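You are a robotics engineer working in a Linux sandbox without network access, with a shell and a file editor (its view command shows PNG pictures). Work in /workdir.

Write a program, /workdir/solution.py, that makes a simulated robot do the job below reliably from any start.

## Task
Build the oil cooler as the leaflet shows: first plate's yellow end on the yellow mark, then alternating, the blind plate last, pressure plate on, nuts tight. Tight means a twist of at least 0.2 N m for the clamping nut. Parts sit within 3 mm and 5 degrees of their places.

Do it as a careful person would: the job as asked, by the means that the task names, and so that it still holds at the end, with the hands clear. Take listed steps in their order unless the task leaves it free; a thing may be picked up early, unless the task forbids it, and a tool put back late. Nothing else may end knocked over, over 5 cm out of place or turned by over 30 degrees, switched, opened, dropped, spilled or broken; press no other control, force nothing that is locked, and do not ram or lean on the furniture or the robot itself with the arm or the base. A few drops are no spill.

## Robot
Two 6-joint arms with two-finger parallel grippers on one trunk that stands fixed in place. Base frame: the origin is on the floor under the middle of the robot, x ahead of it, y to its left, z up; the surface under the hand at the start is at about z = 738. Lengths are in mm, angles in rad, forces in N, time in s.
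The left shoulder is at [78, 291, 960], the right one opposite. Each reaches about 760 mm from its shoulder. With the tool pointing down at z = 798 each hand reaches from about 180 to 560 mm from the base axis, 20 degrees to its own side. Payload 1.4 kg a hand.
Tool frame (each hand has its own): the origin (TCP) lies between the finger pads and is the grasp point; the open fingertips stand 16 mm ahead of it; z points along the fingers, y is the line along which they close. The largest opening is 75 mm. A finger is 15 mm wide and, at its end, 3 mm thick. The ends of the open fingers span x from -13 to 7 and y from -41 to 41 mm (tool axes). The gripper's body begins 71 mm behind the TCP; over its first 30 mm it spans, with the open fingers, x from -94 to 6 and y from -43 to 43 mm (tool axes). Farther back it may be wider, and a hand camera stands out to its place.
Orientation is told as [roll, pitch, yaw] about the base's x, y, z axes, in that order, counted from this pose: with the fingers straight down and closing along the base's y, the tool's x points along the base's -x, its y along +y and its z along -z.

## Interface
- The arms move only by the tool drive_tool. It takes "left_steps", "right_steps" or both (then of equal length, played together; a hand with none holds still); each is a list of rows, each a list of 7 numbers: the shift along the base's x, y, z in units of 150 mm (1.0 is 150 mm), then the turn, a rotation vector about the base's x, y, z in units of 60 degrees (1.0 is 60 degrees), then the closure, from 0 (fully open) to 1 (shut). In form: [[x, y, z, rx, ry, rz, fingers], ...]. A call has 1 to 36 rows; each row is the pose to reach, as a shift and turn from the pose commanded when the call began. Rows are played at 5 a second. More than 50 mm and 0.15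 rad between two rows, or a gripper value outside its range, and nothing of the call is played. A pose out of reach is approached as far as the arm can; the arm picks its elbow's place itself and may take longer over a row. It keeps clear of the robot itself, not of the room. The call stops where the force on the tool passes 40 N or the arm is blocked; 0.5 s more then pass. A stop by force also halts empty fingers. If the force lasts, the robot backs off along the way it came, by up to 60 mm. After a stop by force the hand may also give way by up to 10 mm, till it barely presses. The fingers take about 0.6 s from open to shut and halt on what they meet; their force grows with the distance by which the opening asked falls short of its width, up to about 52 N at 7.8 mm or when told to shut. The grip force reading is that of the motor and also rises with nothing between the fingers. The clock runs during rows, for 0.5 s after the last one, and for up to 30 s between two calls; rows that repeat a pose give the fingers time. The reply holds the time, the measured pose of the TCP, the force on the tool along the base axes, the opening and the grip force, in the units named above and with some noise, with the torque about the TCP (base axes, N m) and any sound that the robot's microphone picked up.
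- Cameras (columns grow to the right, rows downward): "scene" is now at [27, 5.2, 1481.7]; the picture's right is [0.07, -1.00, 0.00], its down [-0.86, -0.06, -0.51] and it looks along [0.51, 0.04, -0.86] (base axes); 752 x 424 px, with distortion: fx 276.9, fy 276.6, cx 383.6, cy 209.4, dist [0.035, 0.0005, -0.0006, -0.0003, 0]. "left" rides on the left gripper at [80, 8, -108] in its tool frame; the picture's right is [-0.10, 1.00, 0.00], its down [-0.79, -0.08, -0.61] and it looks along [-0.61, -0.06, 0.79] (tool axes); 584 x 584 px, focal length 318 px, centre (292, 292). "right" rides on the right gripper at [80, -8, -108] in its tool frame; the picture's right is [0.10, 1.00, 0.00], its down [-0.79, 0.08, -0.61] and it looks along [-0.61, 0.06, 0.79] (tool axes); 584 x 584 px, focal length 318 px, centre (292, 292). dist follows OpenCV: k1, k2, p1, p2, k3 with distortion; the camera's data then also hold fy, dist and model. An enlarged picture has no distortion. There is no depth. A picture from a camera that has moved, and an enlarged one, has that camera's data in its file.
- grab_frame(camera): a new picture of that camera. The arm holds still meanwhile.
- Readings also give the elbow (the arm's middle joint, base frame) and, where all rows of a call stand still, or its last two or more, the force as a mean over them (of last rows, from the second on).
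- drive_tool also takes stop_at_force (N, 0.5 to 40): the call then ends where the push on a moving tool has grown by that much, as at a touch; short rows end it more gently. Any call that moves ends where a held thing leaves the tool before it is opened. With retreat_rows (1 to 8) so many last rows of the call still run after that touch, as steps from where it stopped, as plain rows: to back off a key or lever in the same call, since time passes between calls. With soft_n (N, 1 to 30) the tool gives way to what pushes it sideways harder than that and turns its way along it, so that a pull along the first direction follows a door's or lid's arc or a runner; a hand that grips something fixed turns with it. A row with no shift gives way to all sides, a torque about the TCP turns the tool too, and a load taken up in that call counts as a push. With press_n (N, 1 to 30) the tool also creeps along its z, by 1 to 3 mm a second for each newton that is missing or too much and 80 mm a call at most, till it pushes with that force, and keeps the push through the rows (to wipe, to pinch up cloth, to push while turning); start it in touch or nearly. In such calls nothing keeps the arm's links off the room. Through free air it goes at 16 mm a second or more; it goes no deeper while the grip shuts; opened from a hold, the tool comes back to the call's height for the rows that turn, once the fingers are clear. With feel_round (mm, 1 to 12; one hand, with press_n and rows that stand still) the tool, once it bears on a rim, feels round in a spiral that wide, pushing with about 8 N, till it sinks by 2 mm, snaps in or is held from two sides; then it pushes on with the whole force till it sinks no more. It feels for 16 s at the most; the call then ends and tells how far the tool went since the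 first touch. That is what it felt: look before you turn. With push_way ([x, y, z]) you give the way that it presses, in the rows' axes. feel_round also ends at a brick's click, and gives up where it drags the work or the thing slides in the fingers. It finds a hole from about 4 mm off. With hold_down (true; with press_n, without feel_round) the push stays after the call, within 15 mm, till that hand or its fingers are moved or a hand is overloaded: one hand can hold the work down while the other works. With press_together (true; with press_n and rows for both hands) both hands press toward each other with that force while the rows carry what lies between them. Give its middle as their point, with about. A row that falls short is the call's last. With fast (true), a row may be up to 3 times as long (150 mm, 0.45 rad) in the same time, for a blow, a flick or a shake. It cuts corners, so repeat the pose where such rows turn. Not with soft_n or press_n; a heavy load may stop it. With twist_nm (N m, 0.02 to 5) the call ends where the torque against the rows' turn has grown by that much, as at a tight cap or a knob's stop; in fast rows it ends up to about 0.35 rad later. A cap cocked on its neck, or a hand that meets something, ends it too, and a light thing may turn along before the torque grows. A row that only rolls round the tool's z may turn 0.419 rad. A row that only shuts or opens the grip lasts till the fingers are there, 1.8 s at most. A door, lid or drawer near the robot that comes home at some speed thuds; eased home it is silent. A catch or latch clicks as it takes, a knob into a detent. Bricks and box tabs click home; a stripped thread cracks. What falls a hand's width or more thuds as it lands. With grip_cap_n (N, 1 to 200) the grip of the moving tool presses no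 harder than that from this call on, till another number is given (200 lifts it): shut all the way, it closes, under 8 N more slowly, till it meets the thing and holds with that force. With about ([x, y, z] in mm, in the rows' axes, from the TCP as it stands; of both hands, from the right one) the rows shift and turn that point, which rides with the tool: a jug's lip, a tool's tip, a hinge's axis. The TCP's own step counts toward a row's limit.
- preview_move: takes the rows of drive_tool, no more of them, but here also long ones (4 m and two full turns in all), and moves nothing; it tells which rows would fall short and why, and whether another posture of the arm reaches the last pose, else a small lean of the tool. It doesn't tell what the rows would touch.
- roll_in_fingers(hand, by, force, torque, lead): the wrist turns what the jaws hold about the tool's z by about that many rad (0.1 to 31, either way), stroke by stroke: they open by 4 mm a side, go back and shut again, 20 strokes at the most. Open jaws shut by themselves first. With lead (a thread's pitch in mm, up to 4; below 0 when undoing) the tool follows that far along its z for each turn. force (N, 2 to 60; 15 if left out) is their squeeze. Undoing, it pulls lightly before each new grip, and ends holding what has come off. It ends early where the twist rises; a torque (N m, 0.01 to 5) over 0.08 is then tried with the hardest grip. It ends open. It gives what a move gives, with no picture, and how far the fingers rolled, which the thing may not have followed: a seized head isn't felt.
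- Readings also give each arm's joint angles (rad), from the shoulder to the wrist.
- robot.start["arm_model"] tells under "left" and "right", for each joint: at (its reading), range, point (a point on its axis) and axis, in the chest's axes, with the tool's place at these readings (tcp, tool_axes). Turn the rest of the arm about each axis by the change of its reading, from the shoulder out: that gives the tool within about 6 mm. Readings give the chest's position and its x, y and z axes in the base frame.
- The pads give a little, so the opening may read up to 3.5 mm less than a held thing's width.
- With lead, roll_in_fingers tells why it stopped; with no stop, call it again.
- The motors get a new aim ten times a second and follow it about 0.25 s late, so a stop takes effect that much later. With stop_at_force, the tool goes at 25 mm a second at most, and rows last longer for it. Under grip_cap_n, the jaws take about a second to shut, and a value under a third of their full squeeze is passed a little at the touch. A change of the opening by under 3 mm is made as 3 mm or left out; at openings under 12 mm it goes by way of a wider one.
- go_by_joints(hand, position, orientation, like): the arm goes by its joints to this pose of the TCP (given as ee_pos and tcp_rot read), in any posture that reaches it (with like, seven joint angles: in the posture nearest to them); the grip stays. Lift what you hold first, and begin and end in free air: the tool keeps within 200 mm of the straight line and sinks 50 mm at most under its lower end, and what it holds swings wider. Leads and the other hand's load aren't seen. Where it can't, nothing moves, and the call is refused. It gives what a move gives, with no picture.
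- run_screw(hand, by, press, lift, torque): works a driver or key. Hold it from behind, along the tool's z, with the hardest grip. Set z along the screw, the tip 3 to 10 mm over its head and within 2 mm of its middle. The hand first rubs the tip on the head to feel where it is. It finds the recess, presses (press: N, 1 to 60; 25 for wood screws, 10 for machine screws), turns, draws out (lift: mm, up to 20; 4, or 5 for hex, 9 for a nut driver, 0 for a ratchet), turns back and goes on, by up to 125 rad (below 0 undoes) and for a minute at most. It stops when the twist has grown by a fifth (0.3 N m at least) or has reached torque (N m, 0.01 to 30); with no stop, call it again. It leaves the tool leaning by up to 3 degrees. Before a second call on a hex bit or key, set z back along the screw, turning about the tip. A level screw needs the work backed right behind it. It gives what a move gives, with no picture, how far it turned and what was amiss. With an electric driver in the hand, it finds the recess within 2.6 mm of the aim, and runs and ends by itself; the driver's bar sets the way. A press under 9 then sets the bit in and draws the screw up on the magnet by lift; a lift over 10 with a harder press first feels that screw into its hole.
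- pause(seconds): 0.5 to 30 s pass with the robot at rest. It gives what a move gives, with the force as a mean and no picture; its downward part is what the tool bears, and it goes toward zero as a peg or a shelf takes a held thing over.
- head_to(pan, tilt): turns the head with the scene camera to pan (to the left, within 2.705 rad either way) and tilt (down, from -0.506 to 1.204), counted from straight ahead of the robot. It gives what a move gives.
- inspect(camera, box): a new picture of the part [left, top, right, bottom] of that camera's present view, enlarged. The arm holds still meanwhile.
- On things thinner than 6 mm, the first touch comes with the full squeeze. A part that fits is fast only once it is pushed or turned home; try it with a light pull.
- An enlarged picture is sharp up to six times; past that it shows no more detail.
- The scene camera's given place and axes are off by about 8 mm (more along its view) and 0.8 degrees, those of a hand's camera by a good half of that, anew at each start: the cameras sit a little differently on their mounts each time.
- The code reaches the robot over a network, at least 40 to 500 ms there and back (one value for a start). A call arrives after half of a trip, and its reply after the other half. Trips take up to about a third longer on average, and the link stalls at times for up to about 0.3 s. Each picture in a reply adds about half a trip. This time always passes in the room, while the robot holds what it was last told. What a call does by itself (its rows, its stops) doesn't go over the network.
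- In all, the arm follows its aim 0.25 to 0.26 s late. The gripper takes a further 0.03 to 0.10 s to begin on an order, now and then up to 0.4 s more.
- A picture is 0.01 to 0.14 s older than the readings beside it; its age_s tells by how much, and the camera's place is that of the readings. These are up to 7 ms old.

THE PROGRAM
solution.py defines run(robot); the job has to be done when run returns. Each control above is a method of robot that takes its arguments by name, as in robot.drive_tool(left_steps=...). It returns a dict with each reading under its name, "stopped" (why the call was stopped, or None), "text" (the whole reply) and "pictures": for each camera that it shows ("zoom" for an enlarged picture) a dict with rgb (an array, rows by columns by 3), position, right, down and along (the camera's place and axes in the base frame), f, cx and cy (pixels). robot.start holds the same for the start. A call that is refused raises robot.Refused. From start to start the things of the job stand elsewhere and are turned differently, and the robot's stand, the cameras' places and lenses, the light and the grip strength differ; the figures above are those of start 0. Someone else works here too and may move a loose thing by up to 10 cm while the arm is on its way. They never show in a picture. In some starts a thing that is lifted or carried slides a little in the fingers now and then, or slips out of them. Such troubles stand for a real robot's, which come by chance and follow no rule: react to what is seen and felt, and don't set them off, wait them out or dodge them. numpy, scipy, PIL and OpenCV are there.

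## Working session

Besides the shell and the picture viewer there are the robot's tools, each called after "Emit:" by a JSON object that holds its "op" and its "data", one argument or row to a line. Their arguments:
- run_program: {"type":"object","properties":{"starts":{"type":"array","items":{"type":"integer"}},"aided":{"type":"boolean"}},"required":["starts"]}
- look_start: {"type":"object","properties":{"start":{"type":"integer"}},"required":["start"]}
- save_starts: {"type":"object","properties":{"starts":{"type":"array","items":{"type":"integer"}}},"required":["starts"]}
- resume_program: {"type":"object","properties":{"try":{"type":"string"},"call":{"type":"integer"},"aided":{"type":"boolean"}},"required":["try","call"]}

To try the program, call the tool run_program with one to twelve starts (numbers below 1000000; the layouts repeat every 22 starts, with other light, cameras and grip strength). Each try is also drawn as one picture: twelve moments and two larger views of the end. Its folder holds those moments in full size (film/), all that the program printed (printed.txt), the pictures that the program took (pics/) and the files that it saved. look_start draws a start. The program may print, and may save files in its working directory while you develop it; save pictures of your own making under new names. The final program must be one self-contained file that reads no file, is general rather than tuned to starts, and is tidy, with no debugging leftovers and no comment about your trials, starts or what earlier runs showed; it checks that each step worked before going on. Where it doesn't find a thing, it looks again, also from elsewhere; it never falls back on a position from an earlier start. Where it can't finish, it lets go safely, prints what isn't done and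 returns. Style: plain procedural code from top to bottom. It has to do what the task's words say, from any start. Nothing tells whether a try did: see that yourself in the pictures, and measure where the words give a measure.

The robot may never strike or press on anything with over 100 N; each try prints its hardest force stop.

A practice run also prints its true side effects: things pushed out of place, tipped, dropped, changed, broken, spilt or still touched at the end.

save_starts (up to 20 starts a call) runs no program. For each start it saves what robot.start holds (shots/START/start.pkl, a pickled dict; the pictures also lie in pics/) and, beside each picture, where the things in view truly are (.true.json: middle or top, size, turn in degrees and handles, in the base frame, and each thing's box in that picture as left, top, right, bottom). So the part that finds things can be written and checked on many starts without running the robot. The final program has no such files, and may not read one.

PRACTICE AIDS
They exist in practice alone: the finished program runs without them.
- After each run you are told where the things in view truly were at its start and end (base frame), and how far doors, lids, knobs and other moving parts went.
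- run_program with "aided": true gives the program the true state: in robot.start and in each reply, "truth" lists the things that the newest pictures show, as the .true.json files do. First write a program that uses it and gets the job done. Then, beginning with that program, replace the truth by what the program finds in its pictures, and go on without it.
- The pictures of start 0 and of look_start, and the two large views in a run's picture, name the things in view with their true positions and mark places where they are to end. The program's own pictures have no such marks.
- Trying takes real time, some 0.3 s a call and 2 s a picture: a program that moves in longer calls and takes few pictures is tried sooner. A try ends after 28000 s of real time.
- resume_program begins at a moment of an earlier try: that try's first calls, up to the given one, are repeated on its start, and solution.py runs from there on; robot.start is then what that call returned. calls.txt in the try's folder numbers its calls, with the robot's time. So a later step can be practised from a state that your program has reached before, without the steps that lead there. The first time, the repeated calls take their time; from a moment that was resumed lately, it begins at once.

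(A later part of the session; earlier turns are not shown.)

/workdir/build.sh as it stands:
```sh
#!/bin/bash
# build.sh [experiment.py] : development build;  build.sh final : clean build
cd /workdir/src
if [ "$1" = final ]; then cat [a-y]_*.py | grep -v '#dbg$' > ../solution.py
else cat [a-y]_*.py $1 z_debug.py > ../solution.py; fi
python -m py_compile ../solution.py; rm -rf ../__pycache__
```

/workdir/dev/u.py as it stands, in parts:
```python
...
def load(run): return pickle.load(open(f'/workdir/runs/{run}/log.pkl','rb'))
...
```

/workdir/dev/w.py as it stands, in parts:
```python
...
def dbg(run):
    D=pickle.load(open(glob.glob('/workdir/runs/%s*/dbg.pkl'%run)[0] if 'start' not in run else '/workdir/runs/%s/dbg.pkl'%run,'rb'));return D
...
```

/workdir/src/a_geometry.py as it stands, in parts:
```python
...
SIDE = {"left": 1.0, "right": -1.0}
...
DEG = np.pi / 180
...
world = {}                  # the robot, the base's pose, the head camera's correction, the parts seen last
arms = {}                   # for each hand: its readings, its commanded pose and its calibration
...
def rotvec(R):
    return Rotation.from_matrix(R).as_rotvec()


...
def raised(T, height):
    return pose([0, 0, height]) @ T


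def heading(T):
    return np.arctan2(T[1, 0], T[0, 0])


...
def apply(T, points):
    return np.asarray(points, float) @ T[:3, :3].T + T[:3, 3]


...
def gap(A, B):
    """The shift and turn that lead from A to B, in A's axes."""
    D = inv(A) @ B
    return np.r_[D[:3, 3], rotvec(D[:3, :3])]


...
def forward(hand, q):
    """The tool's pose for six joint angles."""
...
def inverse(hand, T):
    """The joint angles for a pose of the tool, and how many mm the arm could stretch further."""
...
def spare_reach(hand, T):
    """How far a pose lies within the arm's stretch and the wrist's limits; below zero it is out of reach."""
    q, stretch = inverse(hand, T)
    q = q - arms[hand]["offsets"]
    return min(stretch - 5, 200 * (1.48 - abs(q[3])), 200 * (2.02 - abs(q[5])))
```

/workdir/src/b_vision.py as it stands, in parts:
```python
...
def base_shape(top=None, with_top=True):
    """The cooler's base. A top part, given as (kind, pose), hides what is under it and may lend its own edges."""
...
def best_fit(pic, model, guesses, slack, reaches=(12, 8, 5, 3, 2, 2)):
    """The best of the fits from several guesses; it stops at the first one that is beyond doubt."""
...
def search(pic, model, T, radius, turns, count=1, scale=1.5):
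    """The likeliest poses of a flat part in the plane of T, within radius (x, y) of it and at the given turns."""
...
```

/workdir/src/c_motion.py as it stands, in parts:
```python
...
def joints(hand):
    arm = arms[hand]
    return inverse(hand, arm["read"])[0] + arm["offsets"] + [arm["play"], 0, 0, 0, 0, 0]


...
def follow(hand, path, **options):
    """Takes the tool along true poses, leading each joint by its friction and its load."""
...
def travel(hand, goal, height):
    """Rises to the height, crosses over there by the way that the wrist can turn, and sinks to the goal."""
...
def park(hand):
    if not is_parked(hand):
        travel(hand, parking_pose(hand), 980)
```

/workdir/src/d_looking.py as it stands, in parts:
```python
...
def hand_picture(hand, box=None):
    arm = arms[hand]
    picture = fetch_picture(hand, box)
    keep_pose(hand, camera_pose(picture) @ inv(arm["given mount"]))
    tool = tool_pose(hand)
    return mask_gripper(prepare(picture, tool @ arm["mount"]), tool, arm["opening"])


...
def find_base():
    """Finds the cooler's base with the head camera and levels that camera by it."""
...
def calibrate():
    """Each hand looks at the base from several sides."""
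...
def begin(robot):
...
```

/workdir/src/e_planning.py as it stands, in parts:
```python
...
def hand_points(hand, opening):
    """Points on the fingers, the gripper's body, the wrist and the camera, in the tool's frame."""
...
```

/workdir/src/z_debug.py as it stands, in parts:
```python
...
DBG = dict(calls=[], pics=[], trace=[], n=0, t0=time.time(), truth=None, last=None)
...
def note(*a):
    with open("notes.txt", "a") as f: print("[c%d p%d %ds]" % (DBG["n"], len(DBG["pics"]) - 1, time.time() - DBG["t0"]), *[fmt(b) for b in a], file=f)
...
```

Emit:
{"op": "run_program", "data": {
  "starts": [6,12,5,11,13,14,15,16,17,18,19,22],
  "aided": true
}}

```text
start 6: the program ran to its end; ended at 149 s after 85 calls; force stops 0; side effects: none; picture: runs/030_start6/film.png
truly, at the start (base frame, mm): channel plate middle [356.0, 295.0, 756.0], turned -87.0 degrees; channel plate middle [444.0, 300.0, 756.0], turned -87.0 degrees; channel plate middle [532.0, 304.0, 756.0], turned -87.0 degrees; channel plate middle [620.0, 309.0, 756.0], turned -87.0 degrees; channel plate middle [388.0, -201.0, 756.0], turned -82.0 degrees; channel plate middle [475.0, -189.0, 756.0], turned -82.0 degrees; channel plate middle [562.0, -178.0, 756.0], turned -82.0 degrees; channel plate middle [649.0, -166.0, 756.0], turned -82.0 degrees; blind plate middle [647.0, 70.0, 756.0], turned -96.0 degrees; pressure plate middle [381.0, 42.0, 757.0], turned -86.0 degrees; clamping nut middle [409.0, 437.0, 748.0], turned -80.0 degrees; clamping nut middle [525.0, 436.0, 748.0], turned -77.0 degrees; clamping nut middle [491.0, -353.0, 748.0], turned -70.0 degrees; clamping nut middle [631.0, -357.0, 748.0], turned -163.0 degrees; plate rest middle [519.0,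 -183.0, 747.0], turned -82.0 degrees; plate rest middle [488.0, 302.0, 747.0], turned -87.0 degrees
truly, at the end (base frame, mm): channel plate middle [356.0, 295.0, 756.0], turned -87.0 degrees; channel plate middle [444.0, 300.0, 756.0], turned -87.0 degrees; channel plate middle [532.0, 304.0, 756.0], turned -87.0 degrees; channel plate middle [620.0, 309.0, 756.0], turned -87.0 degrees; channel plate middle [388.0, -201.0, 756.0], turned -82.0 degrees; channel plate middle [475.0, -189.0, 756.0], turned -82.0 degrees; channel plate middle [562.0, -178.0, 756.0], turned -82.0 degrees; channel plate middle [649.0, -166.0, 756.0], turned -82.0 degrees; blind plate middle [647.0, 70.0, 756.0], turned -96.0 degrees; pressure plate middle [381.0, 42.0, 757.0], turned -86.0 degrees; clamping nut middle [409.0, 437.0, 748.0], turned -80.0 degrees; clamping nut middle [525.0, 436.0, 748.0], turned -77.0 degrees; clamping nut middle [491.0, -353.0, 748.0], turned -70.0 degrees; clamping nut middle [631.0, -357.0, 748.0], turned -163.0 degrees; retaining cap middle [397.0, -584.0, 748.0], turned -88.0 degrees; distance tube middle [493.0, -551.0, 823.0], turned -88.0 degrees

start 12: the program ran to its end; ended at 178 s after 85 calls; force stops 0; side effects: none; picture: runs/030_start12/film.png
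truly, at the start (base frame, mm): channel plate middle [351.0, 294.0, 754.0], turned -86.0 degrees; channel plate middle [439.0, 300.0, 754.0], turned -86.0 degrees; channel plate middle [527.0, 306.0, 754.0], turned -86.0 degrees; channel plate middle [615.0, 312.0, 754.0], turned -86.0 degrees; channel plate middle [390.0, -173.0, 754.0], turned -94.0 degrees; channel plate middle [478.0, -180.0, 754.0], turned -94.0 degrees; channel plate middle [566.0, -187.0, 754.0], turned -94.0 degrees; channel plate middle [653.0, -193.0, 754.0], turned -94.0 degrees; blind plate middle [644.0, 65.0, 754.0], turned -82.0 degrees; pressure plate middle [377.0, 53.0, 755.0], turned -91.0 degrees; clamping nut middle [445.0, 446.0, 746.0], turned 69.0 degrees; clamping nut middle [546.0, 462.0, 746.0], turned -102.0 degrees; clamping nut middle [412.0, -314.0, 746.0], turned 178.0 degrees; clamping nut middle [682.0, -325.0, 746.0], turned -97.0 degrees; distance tube middle [481.0, -414.0, 820.0], turned -88.0 degrees; drive shaft middle [483.0, -472.0, 824.0], turned -88.0 degrees
truly, at the end (base frame, mm): channel plate middle [351.0, 294.0, 754.0], turned -86.0 degrees; channel plate middle [439.0, 300.0, 754.0], turned -86.0 degrees; channel plate middle [527.0, 306.0, 754.0], turned -86.0 degrees; channel plate middle [615.0, 312.0, 754.0], turned -86.0 degrees; channel plate middle [390.0, -173.0, 754.0], turned -94.0 degrees; channel plate middle [478.0, -180.0, 754.0], turned -94.0 degrees; channel plate middle [566.0, -187.0, 754.0], turned -94.0 degrees; channel plate middle [653.0, -193.0, 754.0], turned -94.0 degrees; blind plate middle [644.0, 65.0, 754.0], turned -82.0 degrees; pressure plate middle [377.0, 53.0, 755.0], turned -91.0 degrees; clamping nut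 middle [445.0, 446.0, 746.0], turned 69.0 degrees; clamping nut middle [546.0, 462.0, 746.0], turned -102.0 degrees; clamping nut middle [412.0, -314.0, 746.0], turned 178.0 degrees; clamping nut middle [682.0, -325.0, 746.0], turned -97.0 degrees; retaining cap middle [389.0, -562.0, 745.0], turned -88.0 degrees; filter candle middle [459.0, -612.0, 809.0], turned -88.0 degrees

start 5: the program ran to its end; ended at 173 s after 85 calls; force stops 0; side effects: none; picture: runs/030_start5/film.png
truly, at the start (base frame, mm): channel plate middle [375.0, 261.0, 762.0], turned -90.0 degrees; channel plate middle [463.0, 261.0, 762.0], turned -90.0 degrees; channel plate middle [551.0, 261.0, 762.0], turned -90.0 degrees; channel plate middle [639.0, 261.0, 762.0], turned -90.0 degrees; channel plate middle [393.0, -241.0, 762.0], turned -84.0 degrees; channel plate middle [481.0, -231.0, 762.0], turned -84.0 degrees; channel plate middle [568.0, -222.0, 762.0], turned -84.0 degrees; channel plate middle [656.0, -212.0, 762.0], turned -84.0 degrees; blind plate middle [657.0, 43.0, 762.0], turned -92.0 degrees; pressure plate middle [410.0, -1.0, 763.0], turned -84.0 degrees; clamping nut middle [425.0, 398.0, 754.0], turned -89.0 degrees; clamping nut middle [535.0, 411.0, 754.0], turned -70.0 degrees; clamping nut middle [453.0, -398.0, 754.0], turned 126.0 degrees; clamping nut middle [566.0, -414.0, 754.0], turned -78.0 degrees; plate rest middle [525.0, -226.0, 753.0], turned -84.0 degrees; plate rest middle [507.0, 261.0, 753.0], turned -90.0 degrees
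truly, at the end (base frame, mm): channel plate middle [375.0, 261.0, 762.0], turned -90.0 degrees; channel plate middle [463.0, 261.0, 762.0], turned -90.0 degrees; channel plate middle [551.0, 261.0, 762.0], turned -90.0 degrees; channel plate middle [639.0, 261.0, 762.0], turned -90.0 degrees; channel plate middle [393.0, -241.0, 762.0], turned -84.0 degrees; channel plate middle [481.0, -231.0, 762.0], turned -84.0 degrees; channel plate middle [568.0, -222.0, 762.0], turned -84.0 degrees; channel plate middle [656.0, -212.0, 762.0], turned -84.0 degrees; blind plate middle [657.0, 43.0, 762.0], turned -92.0 degrees; pressure plate middle [410.0, -1.0, 763.0], turned -84.0 degrees; clamping nut middle [425.0, 398.0, 754.0], turned -89.0 degrees; clamping nut middle [535.0, 411.0, 754.0], turned -70.0 degrees; clamping nut middle [453.0, -398.0, 754.0], turned 126.0 degrees; clamping nut middle [566.0, -414.0, 754.0], turned -78.0 degrees; retaining cap middle [420.0, -618.0, 754.0], turned -86.0 degrees; distance tube middle [508.0, -466.0, 829.0], turned -86.0 degrees

start 11: the program ran to its end; ended at 168 s after 85 calls; force stops 0; side effects: none; picture: runs/030_start11/film.png
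truly, at the start (base frame, mm): channel plate middle [367.0, 207.0, 762.0], turned -89.0 degrees; channel plate middle [455.0, 209.0, 762.0], turned -89.0 degrees; channel plate middle [543.0, 210.0, 762.0], turned -89.0 degrees; channel plate middle [631.0, 212.0, 762.0], turned -89.0 degrees; channel plate middle [350.0, -260.0, 762.0], turned -85.0 degrees; channel plate middle [438.0, -252.0, 762.0], turned -85.0 degrees; channel plate middle [525.0, -244.0, 762.0], turned -85.0 degrees; channel plate middle [613.0, -236.0, 762.0], turned -85.0 degrees; blind plate middle [626.0, -9.0, 762.0], turned -94.0 degrees; pressure plate middle [371.0, -30.0, 763.0], turned -87.0 degrees; clamping nut middle [443.0, 350.0, 754.0], turned -2.0 degrees; clamping nut middle [584.0, 371.0, 754.0], turned -75.0 degrees; clamping nut middle [389.0, -396.0, 754.0], turned -75.0 degrees; plate rest middle [482.0, -248.0, 753.0], turned -85.0 degrees; distance tube middle [453.0, -491.0, 828.0], turned -90.0 degrees; scrap tray middle [552.0, 583.0, 761.0], turned -90.0 degrees
truly, at the end (base frame, mm): channel plate middle [367.0, 207.0, 762.0], turned -89.0 degrees; channel plate middle [455.0, 209.0, 762.0], turned -89.0 degrees; channel plate middle [543.0, 210.0, 762.0], turned -89.0 degrees; channel plate middle [631.0, 212.0, 762.0], turned -89.0 degrees; channel plate middle [350.0, -260.0, 762.0], turned -85.0 degrees; channel plate middle [438.0, -252.0, 762.0], turned -85.0 degrees; channel plate middle [525.0, -244.0, 762.0], turned -85.0 degrees; channel plate middle [613.0, -236.0, 762.0], turned -85.0 degrees; blind plate middle [626.0, -9.0, 762.0], turned -94.0 degrees; pressure plate middle [371.0, -30.0, 763.0], turned -87.0 degrees; clamping nut middle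 [443.0, 350.0, 754.0], turned -2.0 degrees; clamping nut middle [584.0, 371.0, 754.0], turned -75.0 degrees; clamping nut middle [389.0, -396.0, 754.0], turned -75.0 degrees; clamping nut middle [594.0, -403.0, 754.0], turned -69.0 degrees; distance tube middle [453.0, -491.0, 828.0], turned -90.0 degrees; drive shaft middle [453.0, -549.0, 832.0], turned -90.0 degrees

start 13: the program ran to its end; ended at 142 s after 85 calls; force stops 0; side effects: none; picture: runs/030_start13/film.png
truly, at the start (base frame, mm): channel plate middle [364.0, 284.0, 752.0], turned -87.0 degrees; channel plate middle [452.0, 290.0, 752.0], turned -87.0 degrees; channel plate middle [540.0, 295.0, 752.0], turned -87.0 degrees; channel plate middle [628.0, 300.0, 752.0], turned -87.0 degrees; channel plate middle [339.0, -192.0, 752.0], turned -83.0 degrees; channel plate middle [427.0, -181.0, 752.0], turned -83.0 degrees; channel plate middle [514.0, -171.0, 752.0], turned -83.0 degrees; channel plate middle [601.0, -161.0, 752.0], turned -83.0 degrees; blind plate middle [637.0, 84.0, 752.0], turned -87.0 degrees; pressure plate middle [357.0, 59.0, 753.0], turned -90.0 degrees; clamping nut middle [372.0, 455.0, 744.0], turned -64.0 degrees; clamping nut middle [555.0, 449.0, 744.0], turned -64.0 degrees; clamping nut middle [438.0, -324.0, 744.0], turned -84.0 degrees; clamping nut middle [537.0, -325.0, 744.0], turned 18.0 degrees; distance tube middle [434.0, -409.0, 818.0], turned -91.0 degrees; drive shaft middle [433.0, -467.0, 822.0], turned -91.0 degrees
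truly, at the end (base frame, mm): channel plate middle [364.0, 284.0, 752.0], turned -87.0 degrees; channel plate middle [452.0, 290.0, 752.0], turned -87.0 degrees; channel plate middle [540.0, 295.0, 752.0], turned -87.0 degrees; channel plate middle [628.0, 300.0, 752.0], turned -87.0 degrees; channel plate middle [339.0, -192.0, 752.0], turned -83.0 degrees; channel plate middle [427.0, -181.0, 752.0], turned -83.0 degrees; channel plate middle [514.0, -171.0, 752.0], turned -83.0 degrees; channel plate middle [601.0, -161.0, 752.0], turned -83.0 degrees; blind plate middle [637.0, 84.0, 752.0], turned -87.0 degrees; pressure plate middle [357.0, 59.0, 753.0], turned -90.0 degrees; clamping nut middle [372.0, 455.0, 744.0], turned -64.0 degrees; clamping nut middle [555.0, 449.0, 744.0], turned -64.0 degrees; clamping nut middle [438.0, -324.0, 744.0], turned -84.0 degrees; clamping nut middle [537.0, -325.0, 744.0], turned 18.0 degrees; retaining cap middle [335.0, -554.0, 743.0], turned -91.0 degrees; filter candle middle [404.0, -607.0, 807.0], turned -91.0 degrees

start 14: the program ran to its end; ended at 159 s after 85 calls; force stops 0; side effects: none; picture: runs/030_start14/film.png
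truly, at the start (base frame, mm): channel plate middle [363.0, 327.0, 762.0], turned -94.0 degrees; channel plate middle [451.0, 322.0, 762.0], turned -94.0 degrees; channel plate middle [539.0, 316.0, 762.0], turned -94.0 degrees; channel plate middle [626.0, 310.0, 762.0], turned -94.0 degrees; channel plate middle [351.0, -163.0, 762.0], turned -92.0 degrees; channel plate middle [439.0, -165.0, 762.0], turned -92.0 degrees; channel plate middle [527.0, -167.0, 762.0], turned -92.0 degrees; channel plate middle [615.0, -170.0, 762.0], turned -92.0 degrees; blind plate middle [627.0, 99.0, 762.0], turned -84.0 degrees; pressure plate middle [372.0, 89.0, 763.0], turned -85.0 degrees; clamping nut middle [375.0, 456.0, 754.0], turned -104.0 degrees; clamping nut middle [664.0, 460.0, 754.0], turned -101.0 degrees; clamping nut middle [349.0, -310.0, 754.0], turned 154.0 degrees; clamping nut middle [556.0, -343.0, 754.0], turned -86.0 degrees; distance tube middle [465.0, -395.0, 828.0], turned -89.0 degrees; drive shaft middle [465.0, -453.0, 832.0], turned -89.0 degrees
truly, at the end (base frame, mm): channel plate middle [363.0, 327.0, 762.0], turned -94.0 degrees; channel plate middle [451.0, 322.0, 762.0], turned -94.0 degrees; channel plate middle [539.0, 316.0, 762.0], turned -94.0 degrees; channel plate middle [626.0, 310.0, 762.0], turned -94.0 degrees; channel plate middle [351.0, -163.0, 762.0], turned -92.0 degrees; channel plate middle [439.0, -165.0, 762.0], turned -92.0 degrees; channel plate middle [527.0, -167.0, 762.0], turned -92.0 degrees; channel plate middle [615.0, -170.0, 762.0], turned -92.0 degrees; blind plate middle [627.0, 99.0, 762.0], turned -84.0 degrees; pressure plate middle [372.0, 89.0, 763.0], turned -85.0 degrees; clamping nut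 middle [375.0, 456.0, 754.0], turned -104.0 degrees; clamping nut middle [664.0, 460.0, 754.0], turned -101.0 degrees; clamping nut middle [349.0, -310.0, 754.0], turned 154.0 degrees; clamping nut middle [556.0, -343.0, 754.0], turned -86.0 degrees; retaining cap middle [369.0, -542.0, 753.0], turned -89.0 degrees; filter candle middle [439.0, -593.0, 817.0], turned -89.0 degrees

start 15: the program ran to its end; ended at 146 s after 85 calls; force stops 0; side effects: none; picture: runs/030_start15/film.png
truly, at the start (base frame, mm): channel plate middle [353.0, 291.0, 746.0], turned -92.0 degrees; channel plate middle [441.0, 288.0, 746.0], turned -92.0 degrees; channel plate middle [529.0, 286.0, 746.0], turned -92.0 degrees; channel plate middle [617.0, 283.0, 746.0], turned -92.0 degrees; channel plate middle [333.0, -206.0, 746.0], turned -90.0 degrees; channel plate middle [421.0, -206.0, 746.0], turned -90.0 degrees; channel plate middle [509.0, -206.0, 746.0], turned -90.0 degrees; channel plate middle [597.0, -206.0, 746.0], turned -90.0 degrees; blind plate middle [614.0, 73.0, 746.0], turned -83.0 degrees; pressure plate middle [361.0, 65.0, 747.0], turned -89.0 degrees; clamping nut middle [359.0, 418.0, 738.0], turned -73.0 degrees; clamping nut middle [524.0, 415.0, 738.0], turned -101.0 degrees; clamping nut middle [449.0, -363.0, 738.0], turned -108.0 degrees; plate rest middle [465.0, -206.0, 737.0], turned -90.0 degrees; plate rest middle [485.0, 287.0, 737.0], turned -92.0 degrees; distance tube middle [424.0, -433.0, 812.0], turned -92.0 degrees
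truly, at the end (base frame, mm): channel plate middle [353.0, 291.0, 746.0], turned -92.0 degrees; channel plate middle [441.0, 288.0, 746.0], turned -92.0 degrees; channel plate middle [529.0, 286.0, 746.0], turned -92.0 degrees; channel plate middle [617.0, 283.0, 746.0], turned -92.0 degrees; channel plate middle [333.0, -206.0, 746.0], turned -90.0 degrees; channel plate middle [421.0, -206.0, 746.0], turned -90.0 degrees; channel plate middle [509.0, -206.0, 746.0], turned -90.0 degrees; channel plate middle [597.0, -206.0, 746.0], turned -90.0 degrees; blind plate middle [614.0, 73.0, 746.0], turned -83.0 degrees; pressure plate middle [361.0, 65.0, 747.0], turned -89.0 degrees; clamping nut middle [359.0, 418.0, 738.0], turned -73.0 degrees; clamping nut middle [524.0, 415.0, 738.0], turned -101.0 degrees; clamping nut middle [449.0, -363.0, 738.0], turned -108.0 degrees; clamping nut middle [548.0, -362.0, 738.0], turned -58.0 degrees; distance tube middle [421.0, -549.0, 812.0], turned -92.0 degrees; filter candle middle [391.0, -631.0, 802.0], turned -92.0 degrees

start 16: the program ran to its end; ended at 149 s after 85 calls; force stops 0; side effects: none; picture: runs/030_start16/film.png
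truly, at the start (base frame, mm): channel plate middle [345.0, 70.0, 760.0], turned -89.0 degrees; channel plate middle [433.0, 71.0, 760.0], turned -89.0 degrees; channel plate middle [521.0, 72.0, 760.0], turned -89.0 degrees; channel plate middle [609.0, 74.0, 760.0], turned -89.0 degrees; channel plate middle [346.0, -414.0, 760.0], turned -87.0 degrees; channel plate middle [433.0, -409.0, 760.0], turned -87.0 degrees; channel plate middle [521.0, -404.0, 760.0], turned -87.0 degrees; channel plate middle [609.0, -400.0, 760.0], turned -87.0 degrees; blind plate middle [610.0, -136.0, 760.0], turned -91.0 degrees; pressure plate middle [358.0, -175.0, 761.0], turned 111.0 degrees; clamping nut middle [431.0, 224.0, 752.0], turned -9.0 degrees; clamping nut middle [589.0, 229.0, 752.0], turned -70.0 degrees; clamping nut middle [372.0, -579.0, 752.0], turned -146.0 degrees; clamping nut middle [443.0, -545.0, 752.0], turned -74.0 degrees; plate rest middle [477.0, -407.0, 751.0], turned -87.0 degrees; scrap tray middle [531.0, 434.0, 759.0], turned -90.0 degrees
truly, at the end (base frame, mm): channel plate middle [345.0, 70.0, 760.0], turned -89.0 degrees; channel plate middle [433.0, 71.0, 760.0], turned -89.0 degrees; channel plate middle [521.0, 72.0, 760.0], turned -89.0 degrees; channel plate middle [609.0, 74.0, 760.0], turned -89.0 degrees; channel plate middle [346.0, -414.0, 760.0], turned -87.0 degrees; channel plate middle [433.0, -409.0, 760.0], turned -87.0 degrees; channel plate middle [521.0, -404.0, 760.0], turned -87.0 degrees; channel plate middle [609.0, -400.0, 760.0], turned -87.0 degrees; blind plate middle [610.0, -136.0, 760.0], turned -91.0 degrees; pressure plate middle [358.0, -175.0, 761.0], turned 111.0 degrees; clamping nut middle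 [431.0, 224.0, 752.0], turned -9.0 degrees; clamping nut middle [589.0, 229.0, 752.0], turned -70.0 degrees; clamping nut middle [372.0, -579.0, 752.0], turned -146.0 degrees; clamping nut middle [443.0, -545.0, 752.0], turned -74.0 degrees; distance tube middle [444.0, -640.0, 826.0], turned -90.0 degrees; drive shaft middle [445.0, -698.0, 830.0], turned -90.0 degrees

start 17: the program ran to its end; ended at 140 s after 85 calls; force stops 0; side effects: none; picture: runs/030_start17/film.png
truly, at the start (base frame, mm): channel plate middle [335.0, 388.0, 749.0], turned -84.0 degrees; channel plate middle [423.0, 397.0, 749.0], turned -84.0 degrees; channel plate middle [510.0, 405.0, 749.0], turned -84.0 degrees; channel plate middle [598.0, 414.0, 749.0], turned -84.0 degrees; channel plate middle [350.0, -112.0, 749.0], turned -86.0 degrees; channel plate middle [438.0, -105.0, 749.0], turned -86.0 degrees; channel plate middle [525.0, -98.0, 749.0], turned -86.0 degrees; channel plate middle [613.0, -92.0, 749.0], turned -86.0 degrees; blind plate middle [619.0, 157.0, 749.0], turned -95.0 degrees; pressure plate middle [371.0, 125.0, 750.0], turned -90.0 degrees; clamping nut middle [345.0, 522.0, 741.0], turned 98.0 degrees; clamping nut middle [448.0, 542.0, 741.0], turned -54.0 degrees; clamping nut middle [396.0, -263.0, 741.0], turned -57.0 degrees; clamping nut middle [456.0, -249.0, 741.0], turned -87.0 degrees; distance tube middle [466.0, -443.0, 815.0], turned -88.0 degrees; drive shaft middle [464.0, -385.0, 820.0], turned -88.0 degrees
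truly, at the end (base frame, mm): channel plate middle [335.0, 388.0, 749.0], turned -84.0 degrees; channel plate middle [423.0, 397.0, 749.0], turned -84.0 degrees; channel plate middle [510.0, 405.0, 749.0], turned -84.0 degrees; channel plate middle [598.0, 414.0, 749.0], turned -84.0 degrees; channel plate middle [350.0, -112.0, 749.0], turned -86.0 degrees; channel plate middle [438.0, -105.0, 749.0], turned -86.0 degrees; channel plate middle [525.0, -98.0, 749.0], turned -86.0 degrees; channel plate middle [613.0, -92.0, 749.0], turned -86.0 degrees; blind plate middle [619.0, 157.0, 749.0], turned -95.0 degrees; pressure plate middle [371.0, 125.0, 750.0], turned -90.0 degrees; clamping nut middle [345.0, 522.0, 741.0], turned 98.0 degrees; clamping nut middle [448.0, 542.0, 741.0], turned -54.0 degrees; clamping nut middle [396.0, -263.0, 741.0], turned -57.0 degrees; clamping nut middle [456.0, -249.0, 741.0], turned -87.0 degrees; bronze bush middle [368.0, -606.0, 748.0], turned -88.0 degrees; filter candle middle [440.0, -526.0, 805.0], turned -88.0 degrees

start 18: the program ran to its end; ended at 153 s after 85 calls; force stops 0; side effects: none; picture: runs/030_start18/film.png
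truly, at the start (base frame, mm): channel plate middle [398.0, 329.0, 763.0], turned -89.0 degrees; channel plate middle [486.0, 331.0, 763.0], turned -89.0 degrees; channel plate middle [574.0, 333.0, 763.0], turned -89.0 degrees; channel plate middle [662.0, 335.0, 763.0], turned -89.0 degrees; channel plate middle [372.0, -127.0, 763.0], turned -99.0 degrees; channel plate middle [459.0, -140.0, 763.0], turned -99.0 degrees; channel plate middle [546.0, -153.0, 763.0], turned -99.0 degrees; channel plate middle [633.0, -166.0, 763.0], turned -99.0 degrees; blind plate middle [657.0, 114.0, 763.0], turned -98.0 degrees; pressure plate middle [411.0, 101.0, 764.0], turned -87.0 degrees; clamping nut middle [383.0, 485.0, 755.0], turned -74.0 degrees; clamping nut middle [516.0, 467.0, 755.0], turned 13.0 degrees; clamping nut middle [385.0, -294.0, 755.0], turned -126.0 degrees; clamping nut middle [533.0, -303.0, 755.0], turned -110.0 degrees; drive shaft middle [458.0, -435.0, 833.0], turned -93.0 degrees; distance tube middle [461.0, -377.0, 829.0], turned -93.0 degrees
truly, at the end (base frame, mm): channel plate middle [398.0, 329.0, 763.0], turned -89.0 degrees; channel plate middle [486.0, 331.0, 763.0], turned -89.0 degrees; channel plate middle [574.0, 333.0, 763.0], turned -89.0 degrees; channel plate middle [662.0, 335.0, 763.0], turned -89.0 degrees; channel plate middle [372.0, -127.0, 763.0], turned -99.0 degrees; channel plate middle [459.0, -140.0, 763.0], turned -99.0 degrees; channel plate middle [546.0, -153.0, 763.0], turned -99.0 degrees; channel plate middle [633.0, -166.0, 763.0], turned -99.0 degrees; blind plate middle [657.0, 114.0, 763.0], turned -98.0 degrees; pressure plate middle [411.0, 101.0, 764.0], turned -87.0 degrees; clamping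 nut middle [383.0, 485.0, 755.0], turned -74.0 degrees; clamping nut middle [516.0, 467.0, 755.0], turned 13.0 degrees; clamping nut middle [385.0, -294.0, 755.0], turned -126.0 degrees; clamping nut middle [533.0, -303.0, 755.0], turned -110.0 degrees; filter candle middle [423.0, -573.0, 818.0], turned -93.0 degrees; retaining cap middle [357.0, -518.0, 754.0], turned -93.0 degrees

start 19: the program ran to its end; ended at 138 s after 84 calls; force stops 0; side effects: none; picture: runs/030_start19/film.png
truly, at the start (base frame, mm): channel plate middle [410.0, 390.0, 761.0], turned -100.0 degrees; channel plate middle [497.0, 375.0, 761.0], turned -100.0 degrees; channel plate middle [584.0, 360.0, 761.0], turned -100.0 degrees; channel plate middle [671.0, 346.0, 761.0], turned -100.0 degrees; channel plate middle [338.0, -91.0, 761.0], turned -98.0 degrees; channel plate middle [425.0, -103.0, 761.0], turned -98.0 degrees; channel plate middle [513.0, -115.0, 761.0], turned -98.0 degrees; channel plate middle [600.0, -126.0, 761.0], turned -98.0 degrees; blind plate middle [646.0, 139.0, 761.0], turned -96.0 degrees; pressure plate middle [387.0, 136.0, 762.0], turned -102.0 degrees; clamping nut middle [535.0, 505.0, 753.0], turned -28.0 degrees; clamping nut middle [636.0, 490.0, 753.0], turned -84.0 degrees; clamping nut middle [346.0, -263.0, 753.0], turned -65.0 degrees; clamping nut middle [522.0, -263.0, 753.0], turned -109.0 degrees; distance tube middle [404.0, -478.0, 827.0], turned -96.0 degrees; drive shaft middle [410.0, -420.0, 831.0], turned -96.0 degrees
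truly, at the end (base frame, mm): channel plate middle [410.0, 390.0, 761.0], turned -100.0 degrees; channel plate middle [497.0, 375.0, 761.0], turned -100.0 degrees; channel plate middle [584.0, 360.0, 761.0], turned -100.0 degrees; channel plate middle [671.0, 346.0, 761.0], turned -100.0 degrees; channel plate middle [338.0, -91.0, 761.0], turned -98.0 degrees; channel plate middle [425.0, -103.0, 761.0], turned -98.0 degrees; channel plate middle [513.0, -115.0, 761.0], turned -98.0 degrees; channel plate middle [600.0, -126.0, 761.0], turned -98.0 degrees; blind plate middle [646.0, 139.0, 761.0], turned -96.0 degrees; pressure plate middle [387.0, 136.0, 762.0], turned -102.0 degrees; clamping nut middle [535.0, 505.0, 753.0], turned -28.0 degrees; clamping nut middle [636.0, 490.0, 753.0], turned -84.0 degrees; clamping nut middle [346.0, -263.0, 753.0], turned -65.0 degrees; clamping nut middle [522.0, -263.0, 753.0], turned -109.0 degrees; filter candle middle [367.0, -556.0, 816.0], turned -96.0 degrees; filter candle middle [361.0, -612.0, 816.0], turned -96.0 degrees

start 22: the program ran to its end; ended at 170 s after 85 calls; force stops 0; side effects: none; picture: runs/030_start22/film.png
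truly, at the start (base frame, mm): channel plate middle [369.0, 332.0, 753.0], turned -91.0 degrees; channel plate middle [457.0, 331.0, 753.0], turned -91.0 degrees; channel plate middle [545.0, 330.0, 753.0], turned -91.0 degrees; channel plate middle [633.0, 328.0, 753.0], turned -91.0 degrees; channel plate middle [344.0, -184.0, 753.0], turned -87.0 degrees; channel plate middle [432.0, -180.0, 753.0], turned -87.0 degrees; channel plate middle [519.0, -176.0, 753.0], turned -87.0 degrees; channel plate middle [607.0, -172.0, 753.0], turned -87.0 degrees; blind plate middle [615.0, 84.0, 753.0], turned -89.0 degrees; pressure plate middle [360.0, 57.0, 754.0], turned -89.0 degrees; clamping nut middle [455.0, 468.0, 745.0], turned -85.0 degrees; clamping nut middle [505.0, 474.0, 745.0], turned -92.0 degrees; clamping nut middle [509.0, -356.0, 745.0], turned -89.0 degrees; clamping nut middle [584.0, -313.0, 745.0], turned -110.0 degrees; distance tube middle [452.0, -403.0, 820.0], turned -90.0 degrees; drive shaft middle [453.0, -461.0, 824.0], turned -90.0 degrees
truly, at the end (base frame, mm): channel plate middle [369.0, 332.0, 753.0], turned -91.0 degrees; channel plate middle [457.0, 331.0, 753.0], turned -91.0 degrees; channel plate middle [545.0, 330.0, 753.0], turned -91.0 degrees; channel plate middle [633.0, 328.0, 753.0], turned -91.0 degrees; channel plate middle [344.0, -184.0, 753.0], turned -87.0 degrees; channel plate middle [432.0, -180.0, 753.0], turned -87.0 degrees; channel plate middle [519.0, -176.0, 753.0], turned -87.0 degrees; channel plate middle [607.0, -172.0, 753.0], turned -87.0 degrees; blind plate middle [615.0, 84.0, 753.0], turned -89.0 degrees; pressure plate middle [360.0, 57.0, 754.0], turned -89.0 degrees; clamping nut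 middle [455.0, 468.0, 745.0], turned -85.0 degrees; clamping nut middle [505.0, 474.0, 745.0], turned -92.0 degrees; clamping nut middle [509.0, -356.0, 745.0], turned -89.0 degrees; clamping nut middle [584.0, -313.0, 745.0], turned -110.0 degrees; retaining cap middle [356.0, -549.0, 745.0], turned -90.0 degrees; filter candle middle [426.0, -601.0, 809.0], turned -90.0 degrees
```

```bash
cd /workdir && for d in runs/030_*; do echo $d $(grep calibration $d/notes.txt | tail -1 | awk '{print $5}') $(grep ALL $d/notes.txt | sed -E 's/.*ALL//'); done; grep PLAY runs/030_start6/notes.txt | tail -6; grep -E 'view|fingers' runs/030_start19/notes.txt | cut -c1-120
```

```text
runs/030_start11 5.67 left [ 3. -0.55 -2.59 -0.39 0.4 0.24] right [ 2.86 0.75 -0.57 0.18 0.62 1.05]
runs/030_start12 4.12 left [ 2.33 1.9 -4.08 1.43 -0.29 0.18] right [ 3.1 4.38 -2.75 -1.76 -0.04 1.88]
runs/030_start13 5.31 left [ 2.24 0.22 0.63 -0.35 0.89 0.25] right [ 3.43 -0.62 3.8 -2.6 1.04 0.91]
runs/030_start14 1.53 left [ 2.64 -0.22 -0.75 -0.69 0.2 0.64] right [ 2.44 -0.31 5.17 3.67 0.24 0.91]
runs/030_start15 5.32 left [ 2.58 -1.11 -0.57 0.36 0.55 0.46] right [ 2.87 -0.79 -2.4 0.57 0.48 0.57]
runs/030_start16 2.64 left [ 2.65 -2.68 6.72 -0.55 1.07 0.57] right [ 2.77 1.06 1.1 -0.48 0.68 0.45]
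runs/030_start17 2.83 left [ 2.72 -0.6 0.53 1.59 0.26 0.78] right [ 2.93 -0.11 0.89 0.94 0.7 0.39]
runs/030_start18 3.22 left [ 2.97 -1.09 2.97 -1. 0.57 0.78] right [ 2.71 -3.23 -2.42 2.52 0.49 0.78]
runs/030_start19 3.32 left [1.92 0.43 4.96 0.24 0.71 0.37] right [ 2.52 -0.02 -2.88 -0.96 0.26 0.58]
runs/030_start22 2.19 left [ 2.36 1.61 -1.75 0.11 0.38 0.72] right [ 2.96 1.28 -2.65 -1.28 0.4 0.57]
runs/030_start5 3.73 left [ 2.27 0.91 -0.86 0.51 -0.42 0.45] right [ 2.94 -1.29 -4.71 -2.62 0.36 0.65]
runs/030_start6 9.26 left [ 2.51 4.01 -3.88 -0.37 0.29 0.85] right [ 1.99 0.93 0.66 -0.1 0.8 1.56]
[c64 p30 91s] PLAY right 0 [ 1.99 -0.74  1.66 -0.68 -0.32 -0.2 ] 0.91
[c68 p32 96s] PLAY right 1 [ 0.03  0.93 -1.09  0.58  0.07  0.39] 0.90
[c72 p34 101s] PLAY right 2 [-0.13 -0.46  0.66 -0.52 -0.    0.04] 0.90
[c76 p36 106s] PLAY right 3 [ 0.9  -1.15  1.89 -0.1  -0.24  0.49] 0.90
[c80 p38 111s] PLAY right 4 [-0.66 -0.79  2.82 -2.21  0.8  -0.57] 0.91
[c84 p40 115s] PLAY right 5 [-0.12 -5.52  9.72 -4.12 -0.5   1.56] 0.91
[c8 p3 7s] fingers left [ 1.92 -1.61  5.65 -0.   -0.01  0.  ] 0.90
[c9 p4 8s] view left 0.93 [-7.51 23.72 -0.49  0.08  0.03 -0.01]
[c11 p5 10s] fingers left [ 1.91 -1.59  5.76 -0.   -0.01  0.  ] 0.91
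[c12 p6 11s] view left 0.86 [-0.11  2.15 -0.41  0.01  0.01  0.  ]
[c14 p7 13s] view left 0.90 [-4.42  2.66  3.57 -0.    0.02 -0.01]
[c16 p8 16s] view left 0.96 [-4.16  3.53  1.02 -0.   -0.   -0.  ]
[c18 p9 21s] view left 0.95 [-3.84  2.61  2.98 -0.01  0.01 -0.01]
[c21 p10 26s] fingers right [ 5.31  0.12  2.99  0.   -0.   -0.  ] 0.93
[c22 p11 27s] view right 0.86 [-11.74  19.59  -4.42   0.03   0.01  -0.04]
[c24 p12 29s] fingers right [ 5.33  0.1   2.98  0.   -0.   -0.  ] 0.94
[c25 p13 29s] view right 0.86 [-0.37 -0.21  1.24  0.   -0.   -0.01]
[c27 p14 32s] view right 0.89 [-0.24 -1.72 -0.52 -0.   -0.01 -0.  ]
[c29 p15 34s] view right 0.91 [ 1.08  1.68  0.82  0.    0.   -0.  ]
[c31 p16 38s] view right 0.95 [-0.92 -2.   -0.44  0.   -0.01  0.  ]
```

```bash
cd /workdir/dev && (python t37.py 030_start{6,11,13,15,14,16} & python t37.py 030_start{17,18,22,12,5}; wait) >/dev/null; cat > t41.py <<'E'
from w import *
np.set_printoptions(precision=1)
for run,h,B in (('029_start6','right',[532,46,792]),('030_start6','right',[532,46,792]),('029_start6','left',[532,46,792])):
    C=pickle.load(open('cal/%s.pkl'%run,'rb'));arms.update(C['arms']);a=arms[h]
    base=C['base'].copy();base[:3,3]=B
    mount=a['given mount'].copy();mount[:3,3]-=apply(mount,a['fingers'][0])
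    V=[v for v in C['V'] if v['hand']==h][:7]
    if '030' in run: V+=[o for o in dbg(run)['out'] if o['hand']==h][:2]
    print(run,h,heading(base)/DEG)
    for v in V:
        tool=base@inv(v['seen'])@inv(mount);R=forward(h,v['q'])
        print(np.round(v['q'],2).tolist(),'dq',(inverse(h,tool)[0]-v['q'])*1000,'dp',(tool-R)[:3,3],'dr',rotvec(tool[:3,:3]@R[:3,:3].T)*1000)
E
python t41.py
```

```text
029_start6 right 90.31640183031136
[0.58, 0.91, 0.55, 1.42, 1.52, 0.23] dq [ 14.   38.1 -24.1  59.5   8.3  -0. ] dp [-12.   -1.6 -12.5] dr [-47.6  56.6  12.1]
[0.64, 0.82, 0.67, 1.33, 1.6, 0.14] dq [ -6.6  72.1 -84.2  85.4   9.5  -6.8] dp [ -2.1  -7.8 -13.4] dr [-52.7  52.3  -2.7]
[0.56, 0.9, 0.62, 1.29, 1.43, -0.99] dq [  8.6  47.7 -40.7  64.6   1.9  -4.6] dp [ -9.7  -1.3 -15. ] dr [-40.4  58.5  12.4]
[0.83, 1.03, 0.55, 1.34, 1.9, -0.88] dq [  -4.8  124.6 -193.4  147.8   -5.   -17.1] dp [ -3.   -6.4 -13.6] dr [-61.   58.6  12. ]
[0.37, 1.09, 0.55, 1.35, 1.11, 1.22] dq [30.8 14.  12.2 40.1 14.  13.2] dp [-17.9   8.  -11.9] dr [-38.8  62.   17.2]
[0.54, 0.56, 1.49, 0.62, 1.17, -0.97] dq [-13.   50.9 -45.2  58.7   9.5  -7.8] dp [  1.6  -8.6 -14.3] dr [-41.4  46.8 -10.6]
[0.54, 0.56, 1.49, 0.61, 1.18, -0.97] dq [-13.4  51.8 -46.6  60.4   9.3  -8.3] dp [  1.7  -8.7 -14.4] dr [-42.   47.6 -10.5]
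030_start6 right 90.27103485795425
[0.58, 0.91, 0.55, 1.41, 1.52, 0.23] dq [ 15.1  39.9 -28.2  61.6  11.    2.7] dp [-12.   -1.3 -12.5] dr [-49.3  55.5   9.8]
[0.64, 0.83, 0.66, 1.33, 1.59, 0.14] dq [ -4.9  71.7 -85.   86.8  10.2  -5.6] dp [ -2.7  -7.4 -13. ] dr [-53.   52.3  -2.4]
[0.55, 0.9, 0.63, 1.29, 1.43, -1.0] dq [  7.9  51.2 -46.8  68.1   2.3  -3.4] dp [ -9.4  -1.6 -15.2] dr [-40.9  59.5  10.5]
[0.83, 1.03, 0.54, 1.35, 1.9, -0.88] dq [  -3.4  126.5 -200.2  152.8   -5.7  -15.9] dp [ -3.8  -6.1 -13.1] dr [-60.1  59.1  12.5]
[0.37, 1.07, 0.55, 1.34, 1.11, 1.22] dq [30.5 12.  15.1 37.9 14.6 13.2] dp [-17.6   7.8 -11.8] dr [-38.8  60.6  16.8]
[0.42, 0.94, 0.57, 1.36, 1.25, -1.12] dq [17.8 13.6 25.  30.1 -1.3  2.4] dp [-14.9   3.5 -15. ] dr [-27.2  64.   15.9]
[0.41, 0.94, 0.57, 1.36, 1.24, -1.12] dq [13.9 13.5 24.7 30.  -0.7  2.9] dp [-14.    1.8 -14.8] dr [-26.8  63.7  11.3]
029_start6 left 90.31640183031136
[0.46, 0.84, 0.67, 1.45, 1.54, 0.11] dq [  -6.2  -72.3  148.5 -110.8  -31.8  -65.2] dp [ 0.1  0.4 -4.6] dr [-32.8 -25.6 -64. ]
[0.46, 0.64, 0.99, 1.28, 1.58, -0.03] dq [-10.1 -43.2  91.8 -82.2 -36.6 -68.8] dp [ 1.5  0.8 -5. ] dr [-32.1 -22.8 -65.5]
[0.39, 0.91, 0.61, 1.46, 1.44, -1.14] dq [ -2.9 -61.6 132.1 -99.8 -25.7 -64.4] dp [ 2.9 -3.2 -3.9] dr [-27.5 -30.6 -64.4]
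[0.71, 1.05, 0.55, 1.44, 1.94, -0.98] dq [  -3.9  -98.7  208.4 -148.8  -26.6  -63.9] dp [ 0.4 -1.  -6.9] dr [-25.2  -0.3 -58.9]
[0.21, 1.06, 0.59, 1.45, 1.15, 1.08] dq [   0.7  -60.5  130.6 -101.4  -23.7  -61.2] dp [-2.4 -1.9 -2.4] dr [-32.  -51.2 -57.7]
[0.36, 0.53, 1.52, 0.86, 1.11, -1.1] dq [ -9.4  -9.4  29.9 -37.9 -29.6 -71.7] dp [ 3.6 -1.  -1.8] dr [-30.  -42.3 -59.6]
[0.28, 0.91, 0.82, 1.28, 1.08, -1.19] dq [ -3.7 -22.5  59.  -54.9 -23.8 -67.6] dp [ 3.6 -2.3 -3.3] dr [-29.  -44.8 -58.2]
```

```bash
cd /workdir && cat > dev/e14.py <<'E'

def run(robot):
    begin(robot)
    for hand in SIDE: park(hand)
    find_base(); calibrate()
    model, out, rng = base_shape(), [], np.random.default_rng(1)
    DBG["out"] = out
    for hand, s in SIDE.items():
        base, arm = world["base"], arms[hand]
        goals = []
        while len(goals) < 60:
            q = rng.uniform([-0.5, -0.1, 0.45, 0.0, 0.8, -1.9], [0.95, 1.2, 2.1, 1.45, 2.3, 1.9])
            T = forward(hand, q)
            pts = apply(T, hand_points(hand, 75))
            P = apply(inv(T @ arm["mount"]), base[:3, 3])
            if not base[2, 3] + 105 < pts[:, 2].min() < base[2, 3] + 200 or T[0, 3] < 260 or s * T[1, 3] < -120 or spare_reach(hand, T) < 0: continue
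            if P[2] < 150 or norm(P) > 430 or abs(P[0] / P[2]) > 0.55 or not -0.6 < P[1] / P[2] < -0.1 or T[2, 2] > -0.7: continue
            goals.append(q)
        now = joints(hand)
        while goals:
            now = goals.pop(int(np.argmin([norm(g - now) for g in goals])))
            travel(hand, forward(hand, now - [0.04, 0, 0, 0, 0, 0]), base[2, 3] + 140)
            follow(hand, [forward(hand, now - [d, 0, 0, 0, 0, 0]) for d in (0.03, 0.02, 0.012, 0.006, 0)])
            pic = hand_picture(hand)
            guesses = itertools.chain([base], (T for height in (0, -12, 12) for T in search(pic, model, raised(base, height), (50, 50), np.arange(-4, 5, 2) * DEG, 1, 2.5)))
            T, quality = best_fit(pic, model, guesses, (30, 30, 30, 0.1, 0.1, 0.1), (16, 12, 8, 8, 5, 3, 2, 2))
            out.append(dict(hand=hand, q=inverse(hand, arm["read"])[0], seen=inv(pic["pose"]) @ T, quality=quality, J=DBG["last"][hand + "_joint angles"], elbow=DBG["last"][hand + "_elbow"]))
            note("V", hand, now, gap(base, T) * [1, 1, 1, 57, 57, 57], quality)
        park(hand)
E
./build.sh ../dev/e14.py
```

```text
(no output)
```

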